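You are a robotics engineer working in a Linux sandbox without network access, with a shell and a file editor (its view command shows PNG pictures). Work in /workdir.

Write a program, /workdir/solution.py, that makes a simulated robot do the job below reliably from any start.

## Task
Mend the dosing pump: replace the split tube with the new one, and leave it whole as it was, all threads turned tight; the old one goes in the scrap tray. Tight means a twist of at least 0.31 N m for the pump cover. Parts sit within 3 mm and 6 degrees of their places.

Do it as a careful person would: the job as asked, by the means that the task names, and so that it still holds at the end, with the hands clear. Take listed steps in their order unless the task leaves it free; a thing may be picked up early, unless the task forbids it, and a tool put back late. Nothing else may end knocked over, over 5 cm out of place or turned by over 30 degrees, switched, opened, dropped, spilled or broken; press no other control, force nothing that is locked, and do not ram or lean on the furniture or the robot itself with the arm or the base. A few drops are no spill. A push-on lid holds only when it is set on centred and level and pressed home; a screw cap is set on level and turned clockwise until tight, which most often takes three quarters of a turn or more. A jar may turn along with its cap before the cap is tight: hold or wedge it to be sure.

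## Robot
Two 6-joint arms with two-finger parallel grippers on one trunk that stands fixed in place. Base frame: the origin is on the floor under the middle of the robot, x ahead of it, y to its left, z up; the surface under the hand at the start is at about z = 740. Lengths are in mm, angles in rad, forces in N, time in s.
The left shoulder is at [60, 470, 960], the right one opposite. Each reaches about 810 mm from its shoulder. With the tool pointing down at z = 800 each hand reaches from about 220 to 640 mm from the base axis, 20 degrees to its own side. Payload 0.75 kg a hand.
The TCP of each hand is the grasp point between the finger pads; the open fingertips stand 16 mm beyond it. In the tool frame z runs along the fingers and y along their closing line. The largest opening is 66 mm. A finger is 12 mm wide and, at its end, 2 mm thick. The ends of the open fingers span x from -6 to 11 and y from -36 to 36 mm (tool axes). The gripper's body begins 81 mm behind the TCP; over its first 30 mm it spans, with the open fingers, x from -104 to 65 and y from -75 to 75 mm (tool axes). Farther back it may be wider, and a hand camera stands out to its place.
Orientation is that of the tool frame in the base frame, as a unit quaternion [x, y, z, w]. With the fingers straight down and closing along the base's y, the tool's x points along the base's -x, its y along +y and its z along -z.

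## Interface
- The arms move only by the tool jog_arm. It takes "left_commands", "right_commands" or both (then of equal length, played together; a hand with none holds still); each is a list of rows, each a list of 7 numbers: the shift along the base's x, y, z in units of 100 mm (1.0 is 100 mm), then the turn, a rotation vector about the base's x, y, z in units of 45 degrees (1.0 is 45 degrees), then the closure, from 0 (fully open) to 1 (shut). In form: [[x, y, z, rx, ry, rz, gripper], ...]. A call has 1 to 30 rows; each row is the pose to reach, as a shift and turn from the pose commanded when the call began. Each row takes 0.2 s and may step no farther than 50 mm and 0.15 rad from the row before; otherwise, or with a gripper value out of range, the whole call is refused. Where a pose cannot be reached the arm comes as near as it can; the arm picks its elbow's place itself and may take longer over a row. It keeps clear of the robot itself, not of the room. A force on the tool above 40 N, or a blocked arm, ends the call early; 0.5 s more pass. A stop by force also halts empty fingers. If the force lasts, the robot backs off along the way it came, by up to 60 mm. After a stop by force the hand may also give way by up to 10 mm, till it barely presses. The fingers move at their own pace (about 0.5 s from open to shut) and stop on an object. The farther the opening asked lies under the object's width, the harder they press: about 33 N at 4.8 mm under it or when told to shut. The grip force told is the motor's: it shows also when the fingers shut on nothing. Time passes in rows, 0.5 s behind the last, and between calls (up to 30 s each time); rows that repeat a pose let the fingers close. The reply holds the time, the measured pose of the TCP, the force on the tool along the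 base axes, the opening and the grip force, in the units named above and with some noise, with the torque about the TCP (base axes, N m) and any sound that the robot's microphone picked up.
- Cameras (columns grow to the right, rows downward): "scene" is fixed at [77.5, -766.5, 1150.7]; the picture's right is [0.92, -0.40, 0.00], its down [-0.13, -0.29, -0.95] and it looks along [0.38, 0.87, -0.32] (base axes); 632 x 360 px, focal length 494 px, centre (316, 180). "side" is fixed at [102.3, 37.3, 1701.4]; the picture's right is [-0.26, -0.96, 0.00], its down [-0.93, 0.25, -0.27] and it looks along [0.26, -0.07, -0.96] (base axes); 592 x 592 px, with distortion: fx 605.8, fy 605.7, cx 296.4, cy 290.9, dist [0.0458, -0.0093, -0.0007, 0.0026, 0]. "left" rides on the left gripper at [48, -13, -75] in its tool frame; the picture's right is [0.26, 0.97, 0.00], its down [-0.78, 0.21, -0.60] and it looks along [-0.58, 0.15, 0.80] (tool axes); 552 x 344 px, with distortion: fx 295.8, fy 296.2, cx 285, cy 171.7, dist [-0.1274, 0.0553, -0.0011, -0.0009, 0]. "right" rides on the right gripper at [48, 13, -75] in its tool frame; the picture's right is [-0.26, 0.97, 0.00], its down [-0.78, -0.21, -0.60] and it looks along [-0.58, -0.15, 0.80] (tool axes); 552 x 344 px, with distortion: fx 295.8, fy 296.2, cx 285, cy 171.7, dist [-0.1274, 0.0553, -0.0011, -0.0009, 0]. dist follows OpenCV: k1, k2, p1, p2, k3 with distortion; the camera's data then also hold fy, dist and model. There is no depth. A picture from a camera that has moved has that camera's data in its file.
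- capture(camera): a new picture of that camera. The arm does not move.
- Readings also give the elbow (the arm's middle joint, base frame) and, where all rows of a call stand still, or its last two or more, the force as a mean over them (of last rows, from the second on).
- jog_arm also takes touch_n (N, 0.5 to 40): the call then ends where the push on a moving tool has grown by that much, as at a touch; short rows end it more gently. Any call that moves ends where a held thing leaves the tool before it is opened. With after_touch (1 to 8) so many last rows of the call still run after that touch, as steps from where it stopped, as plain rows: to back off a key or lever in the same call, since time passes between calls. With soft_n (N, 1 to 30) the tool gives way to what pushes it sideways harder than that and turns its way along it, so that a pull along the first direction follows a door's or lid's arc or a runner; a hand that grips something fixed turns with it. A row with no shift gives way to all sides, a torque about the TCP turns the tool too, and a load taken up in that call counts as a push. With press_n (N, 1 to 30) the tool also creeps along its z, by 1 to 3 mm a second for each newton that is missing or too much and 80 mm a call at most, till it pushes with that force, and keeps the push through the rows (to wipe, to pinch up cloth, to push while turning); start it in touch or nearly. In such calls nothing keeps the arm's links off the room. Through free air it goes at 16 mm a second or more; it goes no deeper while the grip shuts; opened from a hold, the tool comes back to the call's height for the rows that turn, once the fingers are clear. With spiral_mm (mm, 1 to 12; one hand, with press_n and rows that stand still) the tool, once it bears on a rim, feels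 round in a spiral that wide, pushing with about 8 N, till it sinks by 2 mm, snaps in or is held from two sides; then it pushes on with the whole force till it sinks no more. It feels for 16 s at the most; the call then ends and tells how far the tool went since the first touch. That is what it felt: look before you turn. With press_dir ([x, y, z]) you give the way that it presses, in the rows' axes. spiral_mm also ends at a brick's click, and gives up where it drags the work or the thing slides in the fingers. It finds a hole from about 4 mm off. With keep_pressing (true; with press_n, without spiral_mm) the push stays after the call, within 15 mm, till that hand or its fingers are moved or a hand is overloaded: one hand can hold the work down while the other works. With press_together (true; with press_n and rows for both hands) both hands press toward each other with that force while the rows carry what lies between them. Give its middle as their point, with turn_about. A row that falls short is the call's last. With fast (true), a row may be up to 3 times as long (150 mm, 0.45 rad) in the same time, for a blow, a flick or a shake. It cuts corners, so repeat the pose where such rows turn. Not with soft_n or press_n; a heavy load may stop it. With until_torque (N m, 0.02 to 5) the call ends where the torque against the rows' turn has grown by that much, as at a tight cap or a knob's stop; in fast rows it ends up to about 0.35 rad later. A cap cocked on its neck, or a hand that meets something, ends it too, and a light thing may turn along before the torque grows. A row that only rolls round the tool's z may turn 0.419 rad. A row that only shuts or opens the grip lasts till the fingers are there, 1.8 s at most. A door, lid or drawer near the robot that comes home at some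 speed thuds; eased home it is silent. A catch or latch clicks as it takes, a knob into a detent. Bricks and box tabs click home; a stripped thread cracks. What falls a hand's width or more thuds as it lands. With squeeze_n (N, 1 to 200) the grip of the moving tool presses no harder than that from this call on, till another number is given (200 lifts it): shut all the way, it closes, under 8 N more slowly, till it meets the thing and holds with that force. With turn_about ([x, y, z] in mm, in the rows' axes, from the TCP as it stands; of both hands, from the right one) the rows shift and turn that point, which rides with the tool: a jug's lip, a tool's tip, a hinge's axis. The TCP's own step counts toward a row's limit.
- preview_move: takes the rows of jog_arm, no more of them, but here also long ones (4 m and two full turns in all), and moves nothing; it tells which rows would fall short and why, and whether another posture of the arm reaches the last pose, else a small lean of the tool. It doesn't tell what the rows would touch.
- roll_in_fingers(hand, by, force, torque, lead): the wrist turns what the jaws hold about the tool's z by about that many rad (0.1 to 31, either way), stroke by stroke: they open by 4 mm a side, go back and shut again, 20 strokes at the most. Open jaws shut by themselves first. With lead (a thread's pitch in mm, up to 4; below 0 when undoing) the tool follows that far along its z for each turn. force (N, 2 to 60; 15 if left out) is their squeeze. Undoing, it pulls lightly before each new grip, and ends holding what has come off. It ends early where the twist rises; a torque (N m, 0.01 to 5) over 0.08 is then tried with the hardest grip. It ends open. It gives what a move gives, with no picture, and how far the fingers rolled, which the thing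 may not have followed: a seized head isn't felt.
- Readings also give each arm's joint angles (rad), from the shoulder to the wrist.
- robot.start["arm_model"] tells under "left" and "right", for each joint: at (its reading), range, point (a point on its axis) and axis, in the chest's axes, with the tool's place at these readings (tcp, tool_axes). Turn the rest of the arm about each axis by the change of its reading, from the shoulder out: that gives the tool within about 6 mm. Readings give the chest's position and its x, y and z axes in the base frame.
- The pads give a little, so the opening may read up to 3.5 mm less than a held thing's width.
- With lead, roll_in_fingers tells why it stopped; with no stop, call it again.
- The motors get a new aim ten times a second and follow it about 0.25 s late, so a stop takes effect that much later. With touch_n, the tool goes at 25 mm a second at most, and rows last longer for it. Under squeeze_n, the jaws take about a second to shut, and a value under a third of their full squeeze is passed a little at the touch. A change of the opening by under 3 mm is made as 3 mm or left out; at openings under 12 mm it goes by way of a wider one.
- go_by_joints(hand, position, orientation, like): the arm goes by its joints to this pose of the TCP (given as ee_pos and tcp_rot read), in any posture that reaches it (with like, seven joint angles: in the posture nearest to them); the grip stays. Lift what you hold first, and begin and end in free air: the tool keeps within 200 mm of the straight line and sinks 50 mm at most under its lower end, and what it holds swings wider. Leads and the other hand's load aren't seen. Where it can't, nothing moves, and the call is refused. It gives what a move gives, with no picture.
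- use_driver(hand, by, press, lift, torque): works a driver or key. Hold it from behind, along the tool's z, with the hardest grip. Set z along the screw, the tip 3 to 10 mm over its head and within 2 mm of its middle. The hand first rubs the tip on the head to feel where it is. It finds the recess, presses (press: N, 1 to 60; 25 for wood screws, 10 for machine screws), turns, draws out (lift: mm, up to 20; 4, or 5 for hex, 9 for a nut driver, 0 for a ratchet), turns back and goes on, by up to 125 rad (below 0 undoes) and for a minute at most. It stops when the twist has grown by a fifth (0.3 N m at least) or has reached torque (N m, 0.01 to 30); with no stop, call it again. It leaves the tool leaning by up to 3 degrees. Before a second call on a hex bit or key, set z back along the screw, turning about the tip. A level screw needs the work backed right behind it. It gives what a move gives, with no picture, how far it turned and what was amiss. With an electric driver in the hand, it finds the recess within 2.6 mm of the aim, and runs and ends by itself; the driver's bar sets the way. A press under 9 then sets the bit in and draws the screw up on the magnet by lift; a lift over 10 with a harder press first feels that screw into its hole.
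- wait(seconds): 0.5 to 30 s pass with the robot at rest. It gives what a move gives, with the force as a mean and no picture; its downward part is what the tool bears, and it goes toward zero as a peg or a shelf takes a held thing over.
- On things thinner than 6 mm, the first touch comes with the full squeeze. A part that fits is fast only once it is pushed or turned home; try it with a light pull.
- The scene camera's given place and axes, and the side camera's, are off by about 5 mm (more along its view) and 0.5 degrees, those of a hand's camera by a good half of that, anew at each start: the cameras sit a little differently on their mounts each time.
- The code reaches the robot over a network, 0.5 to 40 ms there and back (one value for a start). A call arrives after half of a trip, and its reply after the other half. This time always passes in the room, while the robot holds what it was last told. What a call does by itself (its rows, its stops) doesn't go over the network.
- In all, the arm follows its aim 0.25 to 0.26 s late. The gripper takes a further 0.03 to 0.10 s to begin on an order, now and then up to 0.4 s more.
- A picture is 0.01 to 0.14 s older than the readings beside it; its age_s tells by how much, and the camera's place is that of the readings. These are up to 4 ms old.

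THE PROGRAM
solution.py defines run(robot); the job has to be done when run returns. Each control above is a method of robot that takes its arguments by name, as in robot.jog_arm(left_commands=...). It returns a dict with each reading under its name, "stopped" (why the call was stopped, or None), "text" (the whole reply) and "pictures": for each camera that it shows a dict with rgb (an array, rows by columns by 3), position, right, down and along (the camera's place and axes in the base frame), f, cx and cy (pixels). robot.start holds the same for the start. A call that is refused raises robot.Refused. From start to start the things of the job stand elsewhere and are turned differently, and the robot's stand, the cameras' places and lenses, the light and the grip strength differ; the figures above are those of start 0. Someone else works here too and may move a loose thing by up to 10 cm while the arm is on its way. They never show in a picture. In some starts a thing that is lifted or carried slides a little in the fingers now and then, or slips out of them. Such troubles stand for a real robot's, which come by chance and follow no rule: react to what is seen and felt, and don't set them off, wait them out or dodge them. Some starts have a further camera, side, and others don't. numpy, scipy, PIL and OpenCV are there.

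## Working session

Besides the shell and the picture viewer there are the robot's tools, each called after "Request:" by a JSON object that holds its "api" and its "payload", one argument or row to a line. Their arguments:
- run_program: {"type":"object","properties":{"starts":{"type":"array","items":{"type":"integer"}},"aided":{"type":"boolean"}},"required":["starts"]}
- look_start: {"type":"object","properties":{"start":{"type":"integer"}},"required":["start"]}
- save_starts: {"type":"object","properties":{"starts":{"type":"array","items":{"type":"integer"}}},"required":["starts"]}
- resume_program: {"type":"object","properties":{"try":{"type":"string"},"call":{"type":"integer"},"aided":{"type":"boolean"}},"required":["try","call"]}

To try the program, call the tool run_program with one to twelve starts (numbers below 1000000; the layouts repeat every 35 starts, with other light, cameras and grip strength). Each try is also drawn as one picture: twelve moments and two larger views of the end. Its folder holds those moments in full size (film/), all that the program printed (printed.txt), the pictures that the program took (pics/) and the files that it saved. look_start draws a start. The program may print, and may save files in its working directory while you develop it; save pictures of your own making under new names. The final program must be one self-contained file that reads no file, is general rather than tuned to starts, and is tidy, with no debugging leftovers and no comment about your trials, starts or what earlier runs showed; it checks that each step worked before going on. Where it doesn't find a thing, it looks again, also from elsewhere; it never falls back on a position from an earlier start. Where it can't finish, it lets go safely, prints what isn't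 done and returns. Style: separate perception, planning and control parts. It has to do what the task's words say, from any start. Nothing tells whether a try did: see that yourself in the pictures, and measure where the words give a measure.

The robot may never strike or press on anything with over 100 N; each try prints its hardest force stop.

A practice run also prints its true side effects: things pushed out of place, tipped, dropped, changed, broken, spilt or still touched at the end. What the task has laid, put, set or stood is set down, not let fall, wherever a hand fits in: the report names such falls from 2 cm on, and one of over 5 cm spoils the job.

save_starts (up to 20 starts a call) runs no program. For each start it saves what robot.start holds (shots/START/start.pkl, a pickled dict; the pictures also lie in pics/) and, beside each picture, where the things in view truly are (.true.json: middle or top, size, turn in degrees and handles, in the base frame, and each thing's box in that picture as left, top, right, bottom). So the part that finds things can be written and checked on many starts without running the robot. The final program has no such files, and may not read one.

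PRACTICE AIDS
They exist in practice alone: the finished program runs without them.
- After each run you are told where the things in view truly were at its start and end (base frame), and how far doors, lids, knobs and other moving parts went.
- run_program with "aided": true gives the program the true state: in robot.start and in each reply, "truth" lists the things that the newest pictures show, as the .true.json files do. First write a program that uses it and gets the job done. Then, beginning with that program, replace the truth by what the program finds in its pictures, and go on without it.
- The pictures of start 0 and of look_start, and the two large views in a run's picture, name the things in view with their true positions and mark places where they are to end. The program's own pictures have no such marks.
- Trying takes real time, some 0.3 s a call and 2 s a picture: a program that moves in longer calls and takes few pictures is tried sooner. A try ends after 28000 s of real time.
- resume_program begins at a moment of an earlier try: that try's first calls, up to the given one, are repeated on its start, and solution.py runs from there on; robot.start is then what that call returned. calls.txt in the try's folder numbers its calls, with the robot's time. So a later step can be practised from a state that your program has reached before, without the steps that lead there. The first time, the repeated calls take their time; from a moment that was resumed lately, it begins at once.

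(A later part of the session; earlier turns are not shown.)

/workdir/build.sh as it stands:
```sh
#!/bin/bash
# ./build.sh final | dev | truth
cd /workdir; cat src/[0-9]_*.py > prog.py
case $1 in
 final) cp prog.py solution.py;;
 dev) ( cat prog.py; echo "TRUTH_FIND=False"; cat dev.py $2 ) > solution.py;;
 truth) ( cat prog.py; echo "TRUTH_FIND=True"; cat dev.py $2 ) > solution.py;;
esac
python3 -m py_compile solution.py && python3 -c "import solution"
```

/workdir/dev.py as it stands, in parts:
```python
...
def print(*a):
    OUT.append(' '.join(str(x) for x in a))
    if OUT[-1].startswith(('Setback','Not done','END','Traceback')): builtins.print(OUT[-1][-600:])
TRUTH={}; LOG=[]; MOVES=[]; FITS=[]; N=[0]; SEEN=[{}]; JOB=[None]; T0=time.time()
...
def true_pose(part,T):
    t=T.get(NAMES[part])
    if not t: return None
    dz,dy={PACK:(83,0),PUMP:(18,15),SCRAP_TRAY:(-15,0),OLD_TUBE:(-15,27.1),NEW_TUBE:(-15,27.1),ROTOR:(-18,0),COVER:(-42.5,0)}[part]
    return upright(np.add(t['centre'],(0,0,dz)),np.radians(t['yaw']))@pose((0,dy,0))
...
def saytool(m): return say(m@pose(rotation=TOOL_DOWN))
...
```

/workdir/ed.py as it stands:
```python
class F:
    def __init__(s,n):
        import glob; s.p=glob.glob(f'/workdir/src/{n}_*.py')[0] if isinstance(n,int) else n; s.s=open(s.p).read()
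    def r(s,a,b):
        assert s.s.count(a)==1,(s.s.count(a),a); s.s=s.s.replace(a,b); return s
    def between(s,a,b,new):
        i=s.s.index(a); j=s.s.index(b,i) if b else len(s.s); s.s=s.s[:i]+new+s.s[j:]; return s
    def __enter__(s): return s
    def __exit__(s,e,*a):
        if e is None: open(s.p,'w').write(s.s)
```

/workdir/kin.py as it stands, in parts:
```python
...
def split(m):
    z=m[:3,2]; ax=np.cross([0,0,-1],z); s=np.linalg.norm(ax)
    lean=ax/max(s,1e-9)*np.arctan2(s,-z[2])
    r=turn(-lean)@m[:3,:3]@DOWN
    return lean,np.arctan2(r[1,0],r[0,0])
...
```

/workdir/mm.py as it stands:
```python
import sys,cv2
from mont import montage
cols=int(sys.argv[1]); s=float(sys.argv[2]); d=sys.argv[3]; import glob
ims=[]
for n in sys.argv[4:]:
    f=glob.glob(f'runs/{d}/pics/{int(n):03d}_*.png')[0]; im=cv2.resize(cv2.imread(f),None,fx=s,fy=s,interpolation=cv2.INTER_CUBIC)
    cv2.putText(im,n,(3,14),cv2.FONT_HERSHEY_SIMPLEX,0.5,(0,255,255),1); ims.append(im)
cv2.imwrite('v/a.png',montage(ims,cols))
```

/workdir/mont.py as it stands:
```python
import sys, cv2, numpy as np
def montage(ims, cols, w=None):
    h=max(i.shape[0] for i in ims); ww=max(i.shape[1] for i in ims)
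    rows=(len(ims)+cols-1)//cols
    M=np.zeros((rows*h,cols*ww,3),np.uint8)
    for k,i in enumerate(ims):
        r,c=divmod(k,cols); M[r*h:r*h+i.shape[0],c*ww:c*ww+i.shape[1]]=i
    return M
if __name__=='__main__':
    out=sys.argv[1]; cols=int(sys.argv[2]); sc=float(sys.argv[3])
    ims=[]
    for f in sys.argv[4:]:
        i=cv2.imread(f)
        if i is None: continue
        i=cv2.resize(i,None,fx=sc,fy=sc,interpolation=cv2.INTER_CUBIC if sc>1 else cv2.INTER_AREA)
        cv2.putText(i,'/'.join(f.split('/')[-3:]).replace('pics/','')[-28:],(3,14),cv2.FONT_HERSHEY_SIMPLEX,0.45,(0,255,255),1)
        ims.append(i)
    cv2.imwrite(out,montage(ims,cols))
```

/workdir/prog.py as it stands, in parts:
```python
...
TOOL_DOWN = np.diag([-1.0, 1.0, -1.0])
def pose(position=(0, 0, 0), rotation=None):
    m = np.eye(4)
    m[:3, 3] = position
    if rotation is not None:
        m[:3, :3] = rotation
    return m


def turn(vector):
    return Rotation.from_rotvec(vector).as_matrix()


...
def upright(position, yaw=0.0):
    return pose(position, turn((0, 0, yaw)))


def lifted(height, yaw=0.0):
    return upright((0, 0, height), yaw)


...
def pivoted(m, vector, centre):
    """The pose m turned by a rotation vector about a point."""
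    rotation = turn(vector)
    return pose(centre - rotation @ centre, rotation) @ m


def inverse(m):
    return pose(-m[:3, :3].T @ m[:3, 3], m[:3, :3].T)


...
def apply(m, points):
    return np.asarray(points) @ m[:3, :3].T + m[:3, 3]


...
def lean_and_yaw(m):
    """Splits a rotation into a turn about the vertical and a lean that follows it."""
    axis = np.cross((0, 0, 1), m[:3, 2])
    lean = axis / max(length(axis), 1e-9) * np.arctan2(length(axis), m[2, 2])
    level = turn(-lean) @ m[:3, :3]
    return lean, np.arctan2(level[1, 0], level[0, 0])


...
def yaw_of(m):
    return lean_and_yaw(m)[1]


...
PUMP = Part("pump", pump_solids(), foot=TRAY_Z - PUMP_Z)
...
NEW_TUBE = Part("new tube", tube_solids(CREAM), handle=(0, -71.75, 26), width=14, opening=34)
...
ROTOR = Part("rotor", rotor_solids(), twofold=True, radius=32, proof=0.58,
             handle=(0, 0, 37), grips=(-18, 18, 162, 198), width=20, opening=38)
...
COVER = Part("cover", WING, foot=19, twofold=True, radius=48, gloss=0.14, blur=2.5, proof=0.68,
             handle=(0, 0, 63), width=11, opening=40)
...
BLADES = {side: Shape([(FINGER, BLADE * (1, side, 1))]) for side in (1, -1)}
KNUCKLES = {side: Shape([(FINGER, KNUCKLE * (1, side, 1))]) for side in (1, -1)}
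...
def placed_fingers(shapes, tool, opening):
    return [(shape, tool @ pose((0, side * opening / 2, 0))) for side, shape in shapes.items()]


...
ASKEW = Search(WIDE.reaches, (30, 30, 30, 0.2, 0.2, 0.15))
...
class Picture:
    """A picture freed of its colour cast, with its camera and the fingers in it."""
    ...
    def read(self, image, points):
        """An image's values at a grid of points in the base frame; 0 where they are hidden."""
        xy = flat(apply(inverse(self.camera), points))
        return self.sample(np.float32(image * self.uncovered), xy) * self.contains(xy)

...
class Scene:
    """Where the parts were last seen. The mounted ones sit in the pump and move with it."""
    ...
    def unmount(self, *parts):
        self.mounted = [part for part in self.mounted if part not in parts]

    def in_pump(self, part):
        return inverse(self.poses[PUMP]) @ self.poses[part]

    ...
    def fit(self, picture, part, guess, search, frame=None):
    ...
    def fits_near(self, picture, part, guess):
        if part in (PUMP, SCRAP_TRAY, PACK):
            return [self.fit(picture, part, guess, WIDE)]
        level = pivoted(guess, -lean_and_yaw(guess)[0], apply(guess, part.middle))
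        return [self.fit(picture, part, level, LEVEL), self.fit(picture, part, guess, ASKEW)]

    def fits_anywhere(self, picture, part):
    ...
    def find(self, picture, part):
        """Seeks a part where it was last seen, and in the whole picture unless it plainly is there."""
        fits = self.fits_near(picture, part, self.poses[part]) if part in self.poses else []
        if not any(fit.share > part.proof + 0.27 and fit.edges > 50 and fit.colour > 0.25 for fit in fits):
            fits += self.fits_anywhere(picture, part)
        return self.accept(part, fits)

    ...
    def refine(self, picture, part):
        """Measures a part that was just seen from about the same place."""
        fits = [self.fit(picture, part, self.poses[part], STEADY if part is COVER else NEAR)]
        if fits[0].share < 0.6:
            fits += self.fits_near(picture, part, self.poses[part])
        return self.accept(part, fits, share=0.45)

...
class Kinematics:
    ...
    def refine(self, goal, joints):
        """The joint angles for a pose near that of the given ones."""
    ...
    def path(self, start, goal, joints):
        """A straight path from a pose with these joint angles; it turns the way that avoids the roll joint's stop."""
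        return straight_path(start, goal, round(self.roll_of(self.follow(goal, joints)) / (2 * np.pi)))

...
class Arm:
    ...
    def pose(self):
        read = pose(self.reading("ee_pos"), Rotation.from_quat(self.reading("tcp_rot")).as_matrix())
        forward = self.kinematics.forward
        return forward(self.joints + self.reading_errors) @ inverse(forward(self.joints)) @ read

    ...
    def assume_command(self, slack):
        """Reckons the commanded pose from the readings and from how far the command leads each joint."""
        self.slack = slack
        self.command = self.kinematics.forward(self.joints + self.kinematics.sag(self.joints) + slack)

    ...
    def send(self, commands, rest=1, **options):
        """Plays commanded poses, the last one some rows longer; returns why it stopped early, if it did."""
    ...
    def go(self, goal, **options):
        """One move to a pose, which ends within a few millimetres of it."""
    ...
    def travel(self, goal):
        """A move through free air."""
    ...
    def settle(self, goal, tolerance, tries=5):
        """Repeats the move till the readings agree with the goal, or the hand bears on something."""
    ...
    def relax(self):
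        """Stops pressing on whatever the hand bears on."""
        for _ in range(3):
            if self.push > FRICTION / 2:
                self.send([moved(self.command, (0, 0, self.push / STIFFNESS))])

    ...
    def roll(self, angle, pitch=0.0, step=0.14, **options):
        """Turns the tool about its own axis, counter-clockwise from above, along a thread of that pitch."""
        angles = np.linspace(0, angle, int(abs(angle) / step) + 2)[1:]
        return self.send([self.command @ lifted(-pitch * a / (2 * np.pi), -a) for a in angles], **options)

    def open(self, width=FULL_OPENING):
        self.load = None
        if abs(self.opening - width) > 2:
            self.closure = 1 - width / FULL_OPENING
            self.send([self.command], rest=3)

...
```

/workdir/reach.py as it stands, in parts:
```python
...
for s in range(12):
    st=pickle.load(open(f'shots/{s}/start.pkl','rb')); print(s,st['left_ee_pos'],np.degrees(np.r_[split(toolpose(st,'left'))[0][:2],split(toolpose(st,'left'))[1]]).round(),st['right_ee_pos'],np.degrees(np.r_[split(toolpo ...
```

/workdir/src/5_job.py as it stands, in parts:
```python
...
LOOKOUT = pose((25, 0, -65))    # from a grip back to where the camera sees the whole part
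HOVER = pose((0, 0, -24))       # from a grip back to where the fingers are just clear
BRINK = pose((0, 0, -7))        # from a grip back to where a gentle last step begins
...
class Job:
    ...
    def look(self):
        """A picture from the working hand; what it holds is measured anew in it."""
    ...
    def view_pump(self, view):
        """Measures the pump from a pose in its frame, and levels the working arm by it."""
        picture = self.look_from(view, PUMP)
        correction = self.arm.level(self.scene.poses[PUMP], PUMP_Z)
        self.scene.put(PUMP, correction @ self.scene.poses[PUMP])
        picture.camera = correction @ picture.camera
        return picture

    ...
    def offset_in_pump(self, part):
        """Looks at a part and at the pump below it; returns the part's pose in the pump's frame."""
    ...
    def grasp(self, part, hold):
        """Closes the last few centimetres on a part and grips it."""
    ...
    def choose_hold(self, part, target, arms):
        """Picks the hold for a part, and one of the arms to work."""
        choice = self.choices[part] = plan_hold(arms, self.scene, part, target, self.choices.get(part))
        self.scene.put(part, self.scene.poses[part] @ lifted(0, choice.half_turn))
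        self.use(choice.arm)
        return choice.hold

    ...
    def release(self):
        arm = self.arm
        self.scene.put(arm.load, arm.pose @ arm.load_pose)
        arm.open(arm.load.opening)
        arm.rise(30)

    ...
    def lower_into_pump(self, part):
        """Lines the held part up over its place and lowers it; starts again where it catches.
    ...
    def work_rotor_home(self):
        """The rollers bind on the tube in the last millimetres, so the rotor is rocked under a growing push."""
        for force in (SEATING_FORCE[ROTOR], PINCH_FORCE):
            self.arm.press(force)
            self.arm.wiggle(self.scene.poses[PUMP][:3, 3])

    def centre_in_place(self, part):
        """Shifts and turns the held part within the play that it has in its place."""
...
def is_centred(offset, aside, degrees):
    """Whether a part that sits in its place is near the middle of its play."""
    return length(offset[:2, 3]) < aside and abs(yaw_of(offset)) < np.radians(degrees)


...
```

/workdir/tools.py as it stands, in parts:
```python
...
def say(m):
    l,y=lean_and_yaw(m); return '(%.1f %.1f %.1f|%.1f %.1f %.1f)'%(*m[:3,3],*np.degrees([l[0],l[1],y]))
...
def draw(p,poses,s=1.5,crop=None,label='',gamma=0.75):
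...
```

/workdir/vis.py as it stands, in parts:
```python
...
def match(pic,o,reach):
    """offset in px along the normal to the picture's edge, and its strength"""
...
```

View /workdir/v/a.png

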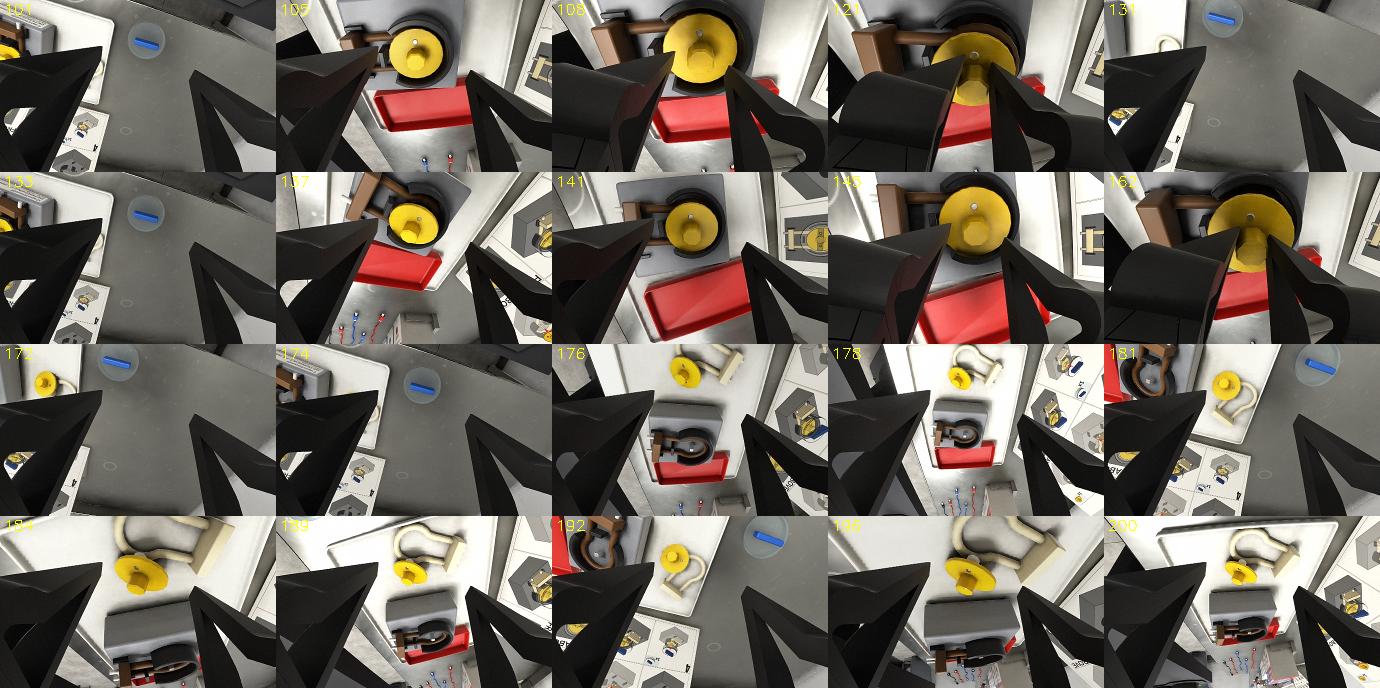

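```bash
cd /workdir && cat > un.py <<'EOF'
from tools import *
import json
def load(run,n,opening=66):
    f=glob.glob(f'runs/{run}/pics/{n:03d}_*.png')[0]
    d=json.load(open(f[:-4]+'.json')); d['rgb']=cv2.imread(f)[...,::-1]
    cam=pose(d['position'],Rotation.from_matrix(np.transpose([d['right'],d['down'],d['along']])).as_matrix())
    side='left' if 'left' in f else 'right'; s=1 if side=='left' else -1
    mount=pose((48,-13*s,-75),Rotation.from_matrix(np.transpose([(0.26*s,0.97,0),(-0.78,0.21*s,-0.6),(-0.58,0.15*s,0.8)])).as_matrix())
    tool=inverse(mount)
    p=Picture(d,cam,placed_fingers(BLADES,tool,opening)+placed_fingers(KNUCKLES,tool,opening)); p.tool=cam@tool; return p
EOF
cat > a1.py <<'EOF'
from un import *
sc=Scene(); sc.mounted=[]
ims=[]
p=load('067_start199',178); sc.find(p,PUMP); sc.find(p,NEW_TUBE); print(say(sc.poses[PUMP]),say(sc.poses.get(NEW_TUBE,np.eye(4))))
sc.poses[ROTOR]=upright((400,200,830),0)
for n in (176,178,181,184,189,192,196,200):
    p=load('067_start199',n)
    print(n,'tool',say(p.tool@pose(rotation=TOOL_DOWN)))
    for f in sc.fits_near(p,ROTOR,sc.poses[ROTOR]): print('   near %.2f/%d c%.2f'%(f.share,f.edges,f.colour),say(f.pose))
    for f in sc.fits_anywhere(p,ROTOR)[:3]: print('   any  %.2f/%d c%.2f'%(f.share,f.edges,f.colour),say(f.pose))
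    ok=sc.find(p,ROTOR); print('  ->',ok,say(sc.poses[ROTOR]))
    ims.append(draw(p,{ROTOR:sc.poses[ROTOR]},1.6,(140,0,220,200),str(n)))
cv2.imwrite('v/a.png',montage(ims,4))
EOF
python3 a1.py; sed -n '/^def plan_hold/,/^def plan_spot/p' src/3_planning.py
```

```text
(407.7 76.9 801.1|1.0 0.1 -98.7) (425.1 258.6 745.2|0.0 0.0 60.5)
176 tool (409.3 242.1 964.7|-0.4 -4.7 -106.8)
   near 0.04/105 c0.12 (400.9 195.5 830.2|-0.0 -0.0 -0.6)
   near 0.02/106 c0.13 (398.1 196.7 831.6|0.1 -0.9 -1.0)
  -> False (400.0 200.0 830.0|0.0 0.0 0.0)
178 tool (411.7 283.7 1056.8|-0.6 -4.7 -106.7)
   near 0.01/73 c0.17 (402.4 202.5 829.9|0.0 -0.0 -0.1)
   near 0.04/72 c0.24 (401.6 207.7 826.9|-0.4 -0.0 -0.2)
  -> False (400.0 200.0 830.0|0.0 0.0 0.0)
181 tool (329.5 244.6 1001.0|1.0 -0.1 0.2)
   near 0.05/65 c0.29 (398.8 200.4 830.0|0.0 -0.0 0.2)
   near 0.03/61 c0.30 (399.9 200.4 829.9|-0.0 -0.0 0.0)
   any  0.85/68 c0.79 (407.9 219.3 742.5|-10.8 -7.0 -89.8)
   any  0.86/69 c0.79 (407.8 219.4 743.0|-10.6 -7.1 89.8)
   any  0.85/66 c0.79 (408.0 219.2 742.6|-11.4 -7.8 -90.3)
  -> True (407.9 219.3 742.5|-10.8 -7.0 90.2)
184 tool (404.8 247.1 839.8|-7.4 -7.5 -120.4)
   near 0.13/129 c0.30 (408.8 213.5 745.7|-0.0 -0.0 39.2)
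   near 0.17/140 c0.22 (412.7 216.4 751.6|-10.5 -6.7 17.2)
  -> False (407.9 219.3 742.5|-10.8 -7.0 90.2)
189 tool (414.1 295.1 926.6|-7.3 -7.9 -120.1)
   near 0.17/76 c0.38 (410.3 213.0 743.5|-0.0 -0.0 129.4)
   near 0.27/85 c0.28 (411.3 217.6 750.2|-12.0 -5.8 14.4)
  -> False (407.9 219.3 742.5|-10.8 -7.0 90.2)
192 tool (328.5 244.2 1001.0|1.0 0.0 -0.3)
   near 0.62/69 c0.81 (405.4 222.4 741.7|-0.0 -0.0 84.2)
   near 0.87/68 c0.80 (406.7 217.7 746.8|-18.6 -8.4 87.1)
   any  0.85/71 c0.79 (407.3 219.4 743.6|-10.8 -6.5 -104.7)
   any  0.86/70 c0.81 (407.9 219.6 743.3|-10.5 -7.4 77.8)
   any  0.84/70 c0.79 (407.5 219.6 743.5|-10.4 -6.7 75.1)
  -> True (406.7 217.7 746.8|-18.6 -8.4 87.1)
196 tool (397.8 264.0 833.0|-18.0 -8.1 -109.5)
   near 0.21/105 c0.34 (413.6 208.9 749.8|-0.0 0.0 126.3)
   near 0.18/112 c0.23 (411.8 212.3 750.1|-18.3 -9.2 86.7)
  -> False (406.7 217.7 746.8|-18.6 -8.4 87.1)
200 tool (397.2 329.5 908.1|-18.1 -8.1 -109.0)
   near 0.29/72 c0.37 (411.0 210.8 747.8|-0.0 -0.0 125.9)
   near 0.21/78 c0.26 (409.4 211.3 746.6|-18.0 -8.5 21.4)
  -> False (406.7 217.7 746.8|-18.6 -8.4 87.1)
def plan_hold(arms, scene, part, target=None, former=None):
    """The arm, and the tool's pose in the part's frame, that take a part where it is and bring it to a target.

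    The tool may lean about its closing line to gain reach or room, best with the camera on the upper side.
    A twofold part may be taken for its half turn. A former choice stands unless another is clearly better.
    """
    halves = (0, np.pi) if part.twofold and target is not None and not scene.is_on_pump(part) else (0,)
    options = []
    for arm, half, yaw, lean in product(arms, halves, part.grips, np.radians(np.arange(-25, 50, 5))):
        hold = aim(part.handle, yaw) @ pose(rotation=turn((0, lean, 0)))
        tools = [scene.poses[part] @ lifted(0, half) @ hold] + ([] if target is None else [target @ hold])
        if max(map(arm.kinematics.span, tools)) < SPAN_LIMIT + 15:
            cost = (lean / (0.35 if lean > 0 else 0.18)) ** 2 + sum(awkwardness(arm, scene, part, m) for m in tools)
            cost += half / 2
            cost -= former is not None and arm is former.arm and not half and np.allclose(hold, former.hold)
            options.append((cost, tools, Choice(arm, hold, half)))
    for _, tools, choice in sorted(options, key=lambda option: option[0]):
        if all(map(choice.arm.kinematics.allows, tools)):
            return choice
    raise Setback(f"no hand can move the {part.name}")


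def plan_spot(arm, scene, room, radius, spare=0.0):
```

View /workdir/v/a.png

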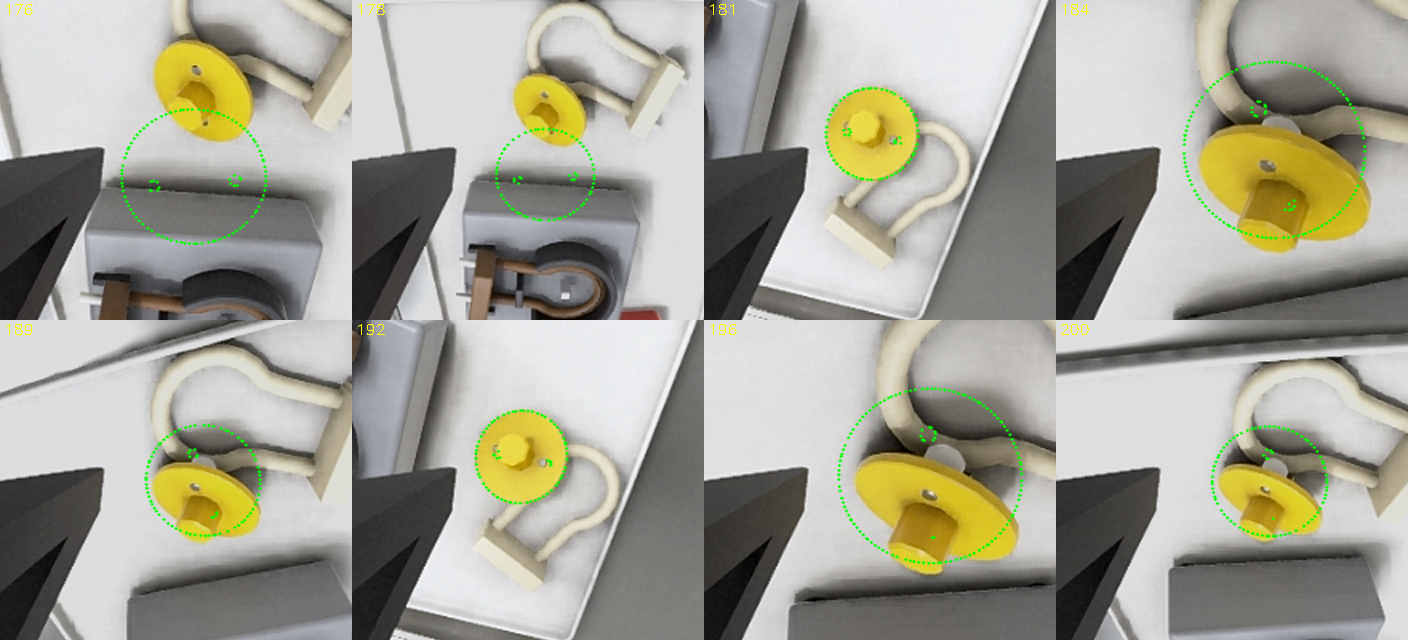

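```bash
cd /workdir && cat > a2.py <<'EOF'
from un import *
run=sys.argv[1]
fs=sorted((f for f in glob.glob(f'runs/{run}/pics/*.png') if '/000_' not in f),key=lambda f:int(os.path.basename(f).split('_')[0]))
calls=[l.split() for l in open(f'runs/{run}/calls.txt') if 'capture' in l]
print(' '.join(f"{c[0]}:{os.path.basename(f)[:5]}" for f,c in zip(fs,calls) if int(c[0])>185))
EOF
python3 a2.py 067_start211; python3 a2.py 067_start209; L=$(ls runs/067_start211/pics/*.png | xargs -n1 basename | cut -d_ -f1 | sort -n | awk '$1>245' | head -30 | tr '\n' ' '); python3 mm.py 6 0.42 067_start211 $L
```

```text
188:222_l 193:227_l 197:232_l 204:239_l 207:242_l 209:244_l 215:251_l 220:256_r 225:262_r 229:266_r 240:278_r 243:281_r 245:284_r 248:287_r 258:297_r 260:300_r 266:306_r 270:310_r 274:314_r 278:319_r 282:323_r 293:335_r 295:337_r 301:343_r 305:347_r 309:351_r 312:355_r 318:361_r 330:374_r 332:376_r 338:382_r 339:383_r 343:387_l 347:392_l 351:396_l 362:408_l 364:410_l 369:415_l 374:420_l 379:425_l 382:428_l 387:433_l 390:437_r 393:440_r 395:442_r 400:447_r 417:465_r 422:470_r
187:219_l 192:225_l 197:230_r 202:236_r 206:240_r 218:254_r 221:257_r 226:262_r 231:267_r 235:271_r 238:275_r 247:284_r 252:290_r 256:294_r 260:298_r 263:301_r 267:306_r 279:319_r 281:321_r 287:327_r 291:331_r 295:335_r 298:339_r 305:346_r 317:359_r 319:361_r 324:366_r 325:367_r 328:370_r 331:373_r 336:379_r 347:390_r 350:393_r 355:398_r 359:403_r 361:405_r 367:411_r 370:414_r 376:420_r 395:441_r 401:447_r
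```

View /workdir/v/a.png

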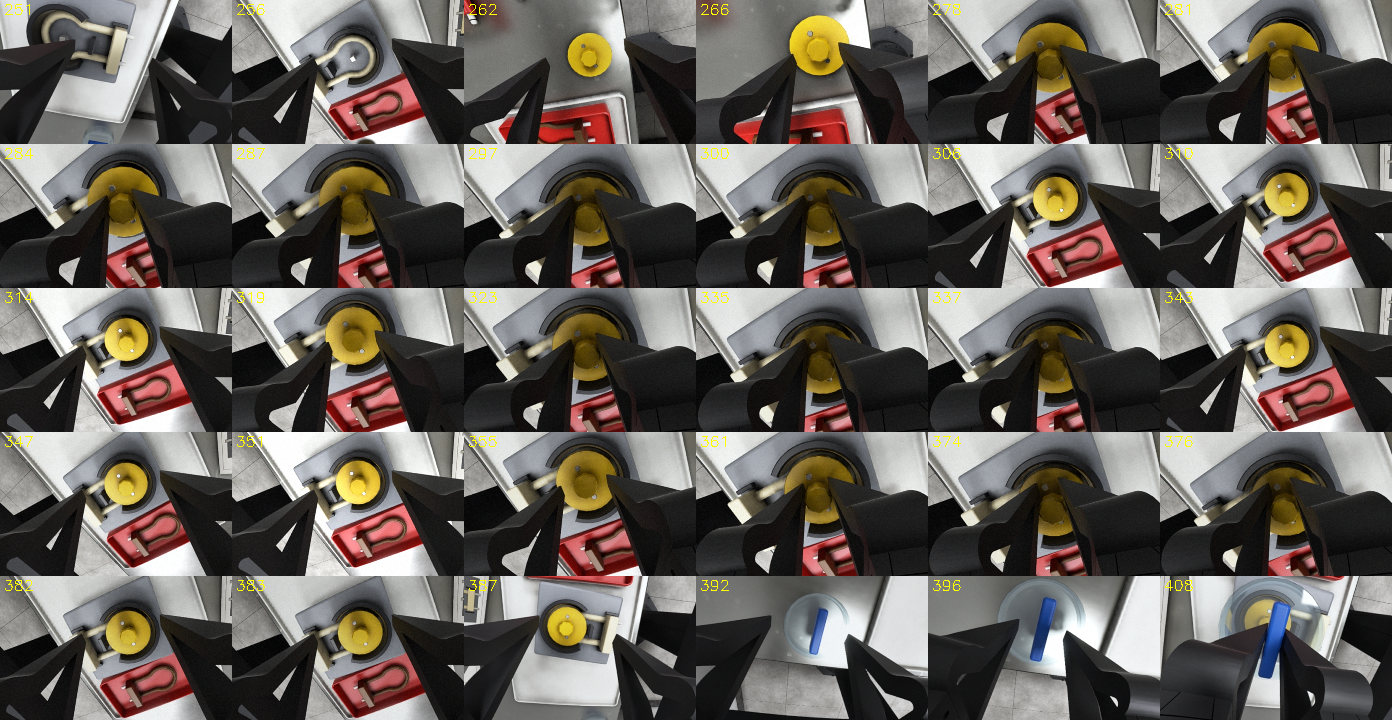

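```bash
cd /workdir && cat > a3.py <<'EOF'
import glob,re,numpy as np
rows=[]
pat=re.compile(r'\[(\d+)\] rel rotor \((\S+) (\S+) (\S+)\|(\S+) (\S+) (\S+)\) T\((\S+) (\S+) (\S+)\|t(\d+) y(\S+)\) (.*) F (\S+) (\S+) (\S+)')
for f in sorted(glob.glob('runs/0[3-6]*/dev.txt')):
    if int(f[5:8])<38: continue
    L=open(f).read().split('\n'); prev=None; arm='?'; lean=''; n_rel=0
    for l in L:
        m=re.search(r'plan rotor (\w+) \(.*\|(\S+) (\S+) (\S+)\)',l)
        if m: arm=m[1][0]; lean=m[2]+' '+m[3]+' '+m[4]
        m=pat.match(l)
        if 'press' in l: n_rel=0
        if not m: continue
        n_rel+=1
        cur=dict(n=int(m[1]),yaw=float(m[7]),ty=(float(m[12])+90)%180-90,tz=float(m[10]),k=len(m[13].split()),F=[int(m[i]) for i in (14,15,16)])
        if prev and cur['k']==3 and prev['tz']<2 and 4<=cur['n']-prev['n']<=8 and cur['tz']<2:
            rows.append((prev['F'][2],f[5:-8],arm,lean,prev['yaw'],prev['ty'],cur['yaw'],cur['ty'],prev['F'],n_rel))
        prev=cur
rows.sort()
a=np.array([(r[0],r[7]-r[5],r[4]-r[5],r[6]-r[7],r[7],r[9]) for r in rows])
print(len(rows))
for lo,hi in ((-20,0),(0,3),(3,6),(6,10),(10,40)):
    s=a[(a[:,0]>=lo)&(a[:,0]<hi)]
    if len(s): print('push',lo,hi,len(s),'dyaw mean %.1f sd %.1f max %.0f'%(s[:,1].mean(),s[:,1].std(),abs(s[:,1]).max()))
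print('held err mean %.1f sd %.1f; free err mean %.1f sd %.1f'%(a[:,2].mean(),a[:,2].std(),a[:,3].mean(),a[:,3].std()))
print('true after',np.unique(a[:,4],return_counts=True))
for r in rows:
    if abs(r[7]-r[5])>=3 or abs(r[7])>=4: print(*r[1:])
EOF
python3 a3.py
```

```text
57
push 0 3 15 dyaw mean 0.0 sd 2.6 max 5
push 3 6 17 dyaw mean 0.5 sd 2.1 max 4
push 6 10 4 dyaw mean 3.0 sd 3.7 max 7
push 10 40 21 dyaw mean 1.1 sd 3.3 max 8
held err mean 0.5 sd 2.1; free err mean -0.1 sd 1.1
true after (array([-6., -4., -3., -2., -1.,  0.,  1.,  2.,  3.,  4.,  6.]), array([ 2,  2,  7,  3,  4,  9,  9,  7, 10,  1,  3]))
060_start181 r -3.1 9.5 18.0 0.6 -3.0 -6.2 -6.0 [-5, -4, 1] 2
041_start116 l 6.2 -19.0 -162.0 1.3 1.0 5.2 6.0 [1, -3, 2] 2
041_start116 r 1.5 4.8 -18.0 -0.2 1.0 -3.9 -3.0 [-2, -3, 2] 2
041_start137 l 4.6 -14.3 -162.0 -1.1 1.0 -5.4 -4.0 [-3, 2, 2] 2
040_start104 r 4.6 14.3 -18.0 0.8 0.0 2.6 3.0 [-6, -8, 3] 2
048_start71 r 4.6 14.3 -18.0 0.0 0.0 -2.4 -4.0 [-2, -2, 3] 2
049_start106 r 4.6 14.3 -18.0 0.7 -1.0 2.2 3.0 [-1, -1, 3] 2
040_start57 l -1.5 -4.8 162.0 -0.3 2.0 -2.1 -2.0 [6, -7, 5] 3
039_start82 r -4.6 14.3 18.0 0.5 -4.0 -1.0 -1.0 [14, 14, 7] 3
039_start76 r -3.1 9.5 18.0 0.3 -6.0 3.5 1.0 [12, 14, 8] 3
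041_start122 l -3.1 -9.5 162.0 -0.4 1.0 4.3 6.0 [11, -12, 8] 3
041_start122 l -3.1 -9.5 162.0 0.0 0.0 -3.6 -3.0 [-5, 6, 9] 3
041_start108 l 3.1 -9.5 -162.0 0.3 -1.0 2.7 3.0 [-6, 6, 11] 3
041_start137 l 4.6 -14.3 -162.0 1.3 -4.0 -6.5 -6.0 [-5, 3, 11] 3
060_start179 l 3.1 -9.5 -162.0 -0.1 -2.0 4.1 6.0 [-7, 5, 11] 3
041_start113 l 3.1 -9.5 -162.0 -0.1 -1.0 -0.7 2.0 [-7, 6, 12] 3
041_start109 l 3.1 -9.5 -162.0 0.2 -2.0 2.5 3.0 [-9, 7, 13] 3
040_start25 r 7.7 23.8 -18.0 -0.3 1.0 -1.9 -3.0 [-8, -9, 14] 3
041_start116 r 3.1 9.5 -18.0 -1.7 3.0 -0.1 0.0 [-7, -8, 14] 3
049_start71 l 6.2 -19.0 -162.0 2.9 -1.0 4.0 3.0 [-8, 6, 14] 3
060_start181 r -3.1 9.5 18.0 -0.3 -1.0 3.3 2.0 [-7, -7, 14] 3
040_start34 r 4.6 14.3 -18.0 0.1 2.0 -2.0 -3.0 [-6, -6, 15] 3
041_start8 l 3.1 -9.5 -162.0 0.1 -2.0 2.8 4.0 [-8, 6, 15] 3
```

```bash
cd /workdir && cat exp/res.py; echo ------; cat exp/x5.py; sed -n '/^def plan_way_in/,/^def /p' src/3_planning.py; python3 - <<'EOF'
import glob,re,numpy as np
pat=re.compile(r'\[(\d+)\] rel rotor \((\S+) (\S+) (\S+)\|(\S+) (\S+) (\S+)\) T\((\S+) (\S+) (\S+)\|t(\d+) y(\S+)\) (.*) F (\S+) (\S+) (\S+)')
z=[]
for f in sorted(glob.glob('runs/0[3-6]*/dev.txt')):
    if int(f[5:8])<38: continue
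    for l in open(f):
        m=pat.match(l)
        if m and len(m[13].split())==3 and float(m[10])<9: z.append((float(m[10]),float(m[4])))
z=np.array(z)
for t in np.unique(z[:,0]): s=z[z[:,0]==t,1]; print(t,len(s),s.min(),s.max(),s.mean().round(2))
EOF
```

```text
def resumed(robot,run,n,start,load=None):
    class Fake: pass
    f=Fake(); f.start=pickle.load(open(f'/workdir/shots/{start}/start.pkl','rb'))
    j=JOB[0]=Job(f); link=j.arms[0].link; link.robot=robot; link.readings.update(robot.start); N[0]=n
    log=pickle.load(open(f'/workdir/runs/{run}/log.pkl','rb'))['log']; e=min((x for x in log if x['n']>n),key=lambda x:x['n'])
    P={p.name:p for p in NAMES}
    j.scene.poses={P[k]:v for k,v in e['poses'].items()}; j.scene.mounted=[P[k] for k in e['mounted']]
    for a in j.arms:
        x=[x for x in log if x['side']==a.side and x['n']<=n]
        if x: a.reading_errors=x[-1]['errors']
        a.assume_command(np.zeros(6)); a.closure=1-a.opening/66
        if a.side==e['side']: j.arm=a
    return j
def guarded(f):
    def run(robot):
        try: f(robot)
        except Exception: print(traceback.format_exc())
        finally:
            pickle.dump(dict(log=LOG,moves=MOVES,fits=FITS),open('log.pkl','wb')); open('dev.txt','w').write('\n'.join(OUT)+'\n')
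    return run
------
exec(open('/workdir/exp/res.py').read())
VAR=['A']
def turn_cover(self, angle, **options):
    arm, start = self.arm, self.arm.rolled
    arm.send([moved(arm.command, (0, 0, -4))])
    if angle < 0 and self.wound < 0.5:
        arm.press(20 if VAR[0]=='C' else CATCHING_FORCE)
        if VAR[0]=='B':
            arm.roll(-0.1,PITCH,step=0.012); angle+=0.1
    stopped = arm.roll(angle, PITCH, **options)
    self.wound += arm.rolled - start
    arm.assume_load_level()
    return bool(stopped)
Job.turn_cover=turn_cover
def tyaw(): return np.degrees(yaw_of(inverse(true_pose(PUMP,TRUTH))@true_pose(COVER,TRUTH)))
@guarded
def run(robot):
    t=round(robot.start['time_s'],1)
    run_,n,start=min([(441.7,'049_start36',318,36)],key=lambda x:abs(x[0]-t))[1:]
    j=resumed(robot,run_,n,start); a=j.arm
    j.wound=0.0; y0=-7
    for k in range(15):
        VAR[0]='ABC'[k%3]
        if not j.attempt(j.close_cover): break
        j.view_cover(1); y1=tyaw()
        builtins.print(VAR[0],'set %.0f end %.0f extra %.0f wound %.0f'%(y0,y1,(y0-y1+10+90)%180-90,np.degrees(j.wound)),N[0])
        if not j.attempt(j.unscrew_cover): break
        a.rise(20); j.wound=0.0
        if not j.attempt(lambda:j.install(COVER)): break
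        y0=tyaw()
def plan_way_in(part, hold):
    """The poses in the pump's frame that lead a part into its place; it is lined up at the first.

    The tube's block has little room between its guides. It goes in with one end low, slides
    against the guide on that side, and only then comes level. The cover's thread is a little
    short of a full turn, so it is set on slightly ahead.
    """
    if part is ROTOR:
        return [lifted(23), lifted(12), lifted(-4)]
    if part is COVER:
        return [lifted(10, -0.12), lifted(0, -0.12)]
    high = np.sign(hold[0, 0])
    tipped = pivoted(lifted(0, 0.03 * high), (0, -0.12 * high, 0), part.handle * (1, 1, 0))
    return [moved(tipped, (0, 0, 14)), moved(tipped, (0, 0, 5.5)), moved(tipped, (-6 * high, 0, 5.5)),
            pose((-4 * high, 0, -1)), lifted(-2)]


def plan_twists(rolled):
0.0 56 -0.1 2.6 1.23
1.0 2 4.6 7.0 5.8
2.0 1 4.6 4.6 4.6
```

Request:
{"api": "save_starts", "payload": {
  "starts": [209,211]
}}

```text
shots/209: start.pkl, pics/000_scene.true.json, pics/000_right.true.json, pics/000_left.true.json, pics/000_side.true.json
shots/211: start.pkl, pics/000_scene.true.json, pics/000_right.true.json, pics/000_left.true.json, pics/000_side.true.json
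```

```bash
cd /workdir && cat > exp/x7.py <<'EOF'
exec(open('/workdir/exp/res.py').read())
def boot(robot,start,side,pump,mounted):
    class Fake: pass
    f=Fake(); f.start=pickle.load(open(f'/workdir/shots/{start}/start.pkl','rb'))
    j=JOB[0]=Job(f); link=j.arms[0].link; link.robot=robot; link.readings.update(robot.start)
    for a in j.arms:
        a.assume_command(np.zeros(6)); a.closure=1-a.opening/66
        if a.side==side: j.arm=a
    j.scene.mounted=mounted
    for p in [PUMP]+mounted: j.scene.poses[p]=pump
    return j
def tyaw(): return (np.degrees(yaw_of(inverse(true_pose(PUMP,TRUTH))@true_pose(ROTOR,TRUTH)))+90)%180-90
def back(j,hold):
    j.arm.open(); j.arm.travel(j.scene.poses[ROTOR]@hold@LOOKOUT); o=j.offset_in_pump(ROTOR); return np.degrees(yaw_of(o))
def square(j,hold,**opt):
    arm,scene=j.arm,j.scene
    arm.open(ROTOR.opening)
    arm.settle(scene.poses[PUMP]@hold@HOVER,2.0,tries=3)
    p=j.look(); scene.refine(p,PUMP); scene.refine(p,ROTOR)
    target=scene.poses[PUMP]@pose(scene.in_pump(ROTOR)[:3,3])
    arm.settle(target@hold@BRINK,2.0,tries=1); arm.settle(target@hold,0.7,tries=4)
    arm.closure=1.0; arm.send([arm.command],rest=6 if opt else 4,**opt)
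    arm.load,arm.load_pose=ROTOR,inverse(hold)
    j.look(); held=tyaw()
    j.release()
    if opt: arm.send([arm.command],squeeze_n=200)
    return held
@guarded
def run(robot):
    t=robot.start['time_s']
    start=211 if abs(robot.start['right_ee_pos'][0]-X211)<1 else 209
    pump=upright((443,-32,807),np.radians(-96)) if start==211 else upright((423,-27,807),np.radians(-87))
    j=boot(robot,start,'right',pump,[NEW_TUBE,ROTOR]); a=j.arm; sc=j.scene
    sc.find(j.look(),PUMP)
    hold=j.choose_hold(ROTOR,sc.poses[PUMP],[a]); j.view_pump(hold@LOOKOUT); sc.unmount(ROTOR)
    builtins.print(start,saytool(hold))
    for k in range(24):
        v='BCD'[k%3]
        j.grasp(ROTOR,hold); a.roll(0.1*(-1)**(k//3)); j.release(); back(j,hold); y0=tyaw()
        if v=='B':
            j.grasp(ROTOR,hold); j.centre_in_place(ROTOR); a.relax(); j.look(); held=tyaw(); j.release()
        elif v=='C': held=square(j,hold)
        else: held=square(j,hold,squeeze_n=8)
        seen=back(j,hold)
        builtins.print(v,'from %.0f held %.0f end %.0f seen %.1f'%(y0,held,tyaw(),seen))
EOF
python3 - <<'EOF'
import json
print(json.load(open('/workdir/runs/067_start211/pics/383_right.json'))['position'],json.load(open('/workdir/runs/067_start209/pics/367_right.json'))['position'])
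EOF
sed -i "s/start=211 if abs(robot.start\['right_ee_pos'\]\[0\]-X211)<1 else 209/start=211 if abs(t-T211)<0.3 else 209/" exp/x7.py; T=$(awk '$1==339{print $2}' runs/067_start211/calls.txt); echo $T; awk '$1==325{print $2}' runs/067_start209/calls.txt; sed -i "1i T211=$T" exp/x7.py; ./build.sh dev exp/x7.py
```

```text
[452.2, 9.2, 996.8] [441.3, 1.7, 995.0]
476.8
460.7
```

Request:
{"api": "resume_program", "payload": {
  "try": "067_start211",
  "call": 339,
  "aided": true
}}

```text
start 211: the program ran to its end; ended at 1268 s after 708 calls; force stops 0; side effects: none; picture: runs/069_start211/film.png
truly, at the start (base frame, mm): dosing pump middle [433.0, -14.0, 789.0], turned -95.0 degrees; new tube middle [373.0, 136.0, 760.0], turned -90.0 degrees; pump rotor middle [448.0, -15.0, 825.0], turned -95.0 degrees; pump cover middle [448.0, -15.0, 849.0], turned -95.0 degrees; split tube middle [420.0, -13.0, 822.0], turned -95.0 degrees; scrap tray top [429.0, -172.0, 749.0], turned -90.0 degrees; scrap tray middle [429.0, -172.0, 760.0], turned -90.0 degrees; service tray middle [440.0, -24.0, 748.0], turned -90.0 degrees; blue coupling middle [411.0, -441.0, 748.0], turned 0.0 degrees
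truly, at the end (base frame, mm): dosing pump middle [427.0, -31.0, 789.0], turned -96.0 degrees; new tube middle [417.0, -30.0, 822.0], turned -96.0 degrees; pump rotor middle [442.0, -33.0, 825.0], turned -100.0 degrees; pump cover middle [351.0, 283.0, 763.0], turned -4.0 degrees; split tube middle [428.0, -175.0, 764.0], turned -91.0 degrees; scrap tray top [431.0, -172.0, 749.0], turned -90.0 degrees; service tray middle [441.0, -24.0, 748.0], turned -90.0 degrees; scrap tray middle [431.0, -172.0, 760.0], turned -90.0 degrees; pump leaflet middle [757.0, 44.0, 873.0], turned -105.0 degrees; red coupling middle [497.0, -431.0, 748.0], turned 0.0 degrees
211 (0.0 0.0 37.0|3.1 9.5 -18.0)
B from 6 held 1 end 1 seen 0.8
C from 6 held 5 end 4 seen 2.5
D from 5 held 0 end 1 seen -0.2
B from -4 held 1 end 1 seen 0.2
C from -4 held -4 end -4 seen -5.1
D from -6 held 1 end 1 seen 0.7
B from 5 held 0 end 0 seen -1.4
C from 4 held 4 end 4 seen 3.3
D from 5 held 2 end 2 seen 1.5
B from -4 held 0 end 0 seen -1.2
C from -5 held -5 end -5 seen -4.6
D from -6 held -1 end -1 seen -1.1
B from 5 held 1 end 1 seen 0.6
C from 5 held 3 end 3 seen 1.9
D from 6 held 6 end 6 seen 5.1
B from -2 held 2 end 2 seen 0.8
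C from -3 held -5 end -5 seen -5.5
D from -6 held -5 end -5 seen -5.0
B from 1 held 0 end 1 seen 0.6
C from 5 held 4 end 4 seen 4.4
D from 6 held 0 end 0 seen -0.7
B from -4 held 1 end 1 seen 1.9
C from -4 held -4 end -4 seen -4.5
D from -5 held -4 end -4 seen -4.8
```

```bash
cd /workdir && cat > /tmp/e.py <<'EOF'
from ed import F
with F(5) as f:
    f.r('''        scene.unmount(part)
        for _ in range(3):
            if self.arm.load is not part:''','''        scene.unmount(part)
        home = False
        for _ in range(4):
            if self.arm.load is not part:''')
    f.r('''                self.lower_into_pump(part)
            if part is ROTOR:
                self.work_rotor_home()
            self.arm.relax()
            if part is not COVER:
                self.centre_in_place(part)
            hold''','''                self.lower_into_pump(part)
                home = False
            if part is ROTOR and not home:
                self.work_rotor_home()
            self.arm.relax()
            if part is not COVER:
                self.centre_in_place(part)
            hold''')
    f.r('''            if part is COVER or is_centred(offset, 2.0, 3.5) and offset[2, 3] < 3.5:
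''','''            home = offset[2, 3] < 3.5
            if part is COVER or home and is_centred(offset, 2.0, 3.5):
''')
    f.r('''            self.arm.go(pump @ inverse(pump @ error) @ self.arm.pose)
''','''            self.arm.go(pump @ inverse(pump @ error) @ self.arm.pose)
            self.arm.relax()
''')
EOF
PYTHONPATH=. python3 /tmp/e.py && ./build.sh final && sed -n '/def centre_in_place/,/def grip_wing/p' src/5_job.py; sed -n 1,200p src/0_geometry.py | grep -A6 "^def pivoted\|^def lean_and_yaw\|^def tilt_of\|^def facing"
```

```text
    def centre_in_place(self, part):
        """Shifts and turns the held part within the play that it has in its place."""
        for _ in range(2):
            offset, pump = self.offset_in_pump(part), self.scene.poses[PUMP]
            if is_centred(offset, 1.3, 2.0):
                return
            error = upright(offset[:3, 3] * (1, 1, 0), yaw_of(offset))
            self.arm.go(pump @ inverse(pump @ error) @ self.arm.pose)
            self.arm.relax()

    def install(self, part):
        """Puts a part in its place, and takes it again if letting go has shifted it."""
        scene = self.scene
        scene.unmount(part)
        home = False
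        for _ in range(4):
            if self.arm.load is not part:
                self.view_pump(self.choose_hold(part, scene.poses[PUMP], self.arms) @ LOOKOUT)
                self.take(part, scene.poses[PUMP])
            if not (scene.is_on_pump(part) and sits(part, self.offset_in_pump(part))):
                self.lower_into_pump(part)
                home = False
            if part is ROTOR and not home:
                self.work_rotor_home()
            self.arm.relax()
            if part is not COVER:
                self.centre_in_place(part)
            hold = inverse(self.arm.load_pose)
            self.release()
            self.arm.open()
            self.arm.travel(scene.poses[part] @ hold @ LOOKOUT)
            offset = self.offset_in_pump(part)
            if not sits(part, offset, doubt=1.2):
                raise Setback(f"the {part.name} does not sit in its place")
            home = offset[2, 3] < 3.5
            if part is COVER or home and is_centred(offset, 2.0, 3.5):
                break
        scene.mounted.append(part)

    def grip_wing(self, direction):
def pivoted(m, vector, centre):
    """The pose m turned by a rotation vector about a point."""
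    rotation = turn(vector)
    return pose(centre - rotation @ centre, rotation) @ m


def inverse(m):
--
def lean_and_yaw(m):
    """Splits a rotation into a turn about the vertical and a lean that follows it."""
    axis = np.cross((0, 0, 1), m[:3, 2])
    lean = axis / max(length(axis), 1e-9) * np.arctan2(length(axis), m[2, 2])
    level = turn(-lean) @ m[:3, :3]
    return lean, np.arctan2(level[1, 0], level[0, 0])

--
def tilt_of(m):
    return length(lean_and_yaw(m)[0])


def yaw_of(m):
    return lean_and_yaw(m)[1]

--
def facing(m, like):
    """The pose m or its half turn, whichever points more like another pose."""
    return m if m[:3, 0] @ like[:3, 0] > 0 else m @ lifted(0, np.pi)


def aim(position, yaw=0.0, lean=(0, 0, 0)):
    """A pose of the tool with the fingers pointing down."""
```

```bash
cd /workdir && cat > a4.py <<'EOF'
from un import *
import time
sc=Scene(); sc.mounted=[]
p=load('067_start199',178); sc.find(p,PUMP); sc.find(p,NEW_TUBE)
wrong=pose((407.9,219.3,742.5),turn(np.radians((-10.8,-7,0))))@lifted(0,np.radians(90))
for n in (176,178,181,184,189,192,196,200):
    p=load('067_start199',n); sc.poses[ROTOR]=wrong
    t=time.time()
    middle=apply(wrong,ROTOR.middle); level=pivoted(wrong,-lean_and_yaw(wrong)[0],middle)
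    fits=[sc.fit(p,ROTOR,pivoted(level,0.45*np.array((np.cos(a),np.sin(a),0)),middle),ASKEW) for a in np.radians(np.arange(0,360,60))]
    print(n,'%.1fs'%(time.time()-t))
    for f in sorted(fits,key=lambda f:-f.share)[:3]: print('    %.2f/%d c%.2f'%(f.share,f.edges,f.colour),say(f.pose),apply(f.pose,ROTOR.middle).round())
EOF
python3 a4.py
```

```text
176 0.2s
    0.88/76 c0.84 (415.1 218.9 749.2|17.4 -31.9 89.6) [402. 212. 770.]
    0.29/95 c0.37 (414.3 220.4 765.5|-25.1 0.6 -0.4) [415. 231. 788.]
    0.29/95 c0.36 (417.9 225.1 766.3|-7.9 -19.5 90.9) [410. 228. 790.]
178 0.1s
    0.90/52 c0.82 (413.5 219.6 746.8|17.1 -31.4 90.1) [401. 213. 767.]
    0.32/62 c0.44 (410.9 216.4 745.5|-25.6 0.2 44.9) [411. 227. 768.]
    0.29/66 c0.40 (415.5 222.6 753.9|-10.3 -20.5 90.6) [407. 227. 777.]
181 0.2s
    0.90/69 c0.81 (412.0 226.1 747.8|18.0 -30.3 89.8) [399. 219. 768.]
    0.86/71 c0.82 (404.8 217.9 748.2|-17.4 -3.0 87.2) [403. 225. 772.]
    0.86/69 c0.79 (405.8 217.1 748.9|-21.0 -7.3 91.4) [403. 226. 772.]
184 0.2s
    0.92/106 c0.88 (413.9 215.6 750.1|17.3 -32.4 89.9) [401. 208. 770.]
    0.22/134 c0.25 (414.0 214.1 750.9|-15.9 -22.3 90.1) [405. 221. 773.]
    0.22/111 c0.48 (410.6 224.8 739.5|29.4 -3.2 26.1) [409. 212. 761.]
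189 0.2s
    0.94/67 c0.85 (412.3 216.7 749.3|17.4 -32.0 86.8) [399. 210. 770.]
    0.27/85 c0.30 (409.9 214.4 748.9|-25.7 -0.1 5.8) [410. 225. 772.]
    0.27/85 c0.29 (413.1 217.5 752.4|-13.1 -20.9 89.2) [404. 223. 775.]
192 0.2s
    0.90/70 c0.80 (411.8 226.1 748.4|17.9 -30.6 90.1) [399. 219. 769.]
    0.88/67 c0.81 (405.6 217.2 749.2|-21.0 -7.6 91.5) [402. 226. 773.]
    0.87/70 c0.82 (404.2 218.0 749.0|-17.2 -2.5 86.9) [403. 225. 773.]
196 0.2s
    0.89/103 c0.86 (413.8 214.6 750.8|16.8 -32.8 87.0) [400. 208. 771.]
    0.23/116 c0.23 (413.0 210.2 749.5|-20.8 -23.3 90.7) [403. 219. 771.]
    0.23/121 c0.44 (413.0 237.4 759.9|25.2 -7.5 90.1) [410. 227. 783.]
200 0.2s
    0.93/67 c0.86 (412.0 215.0 749.8|16.9 -32.6 86.9) [399. 208. 770.]
    0.41/63 c0.50 (407.7 213.7 749.2|10.8 24.4 91.0) [418. 209. 772.]
    0.24/67 c0.49 (408.7 232.4 747.5|25.6 -0.9 83.2) [408. 222. 770.]
```

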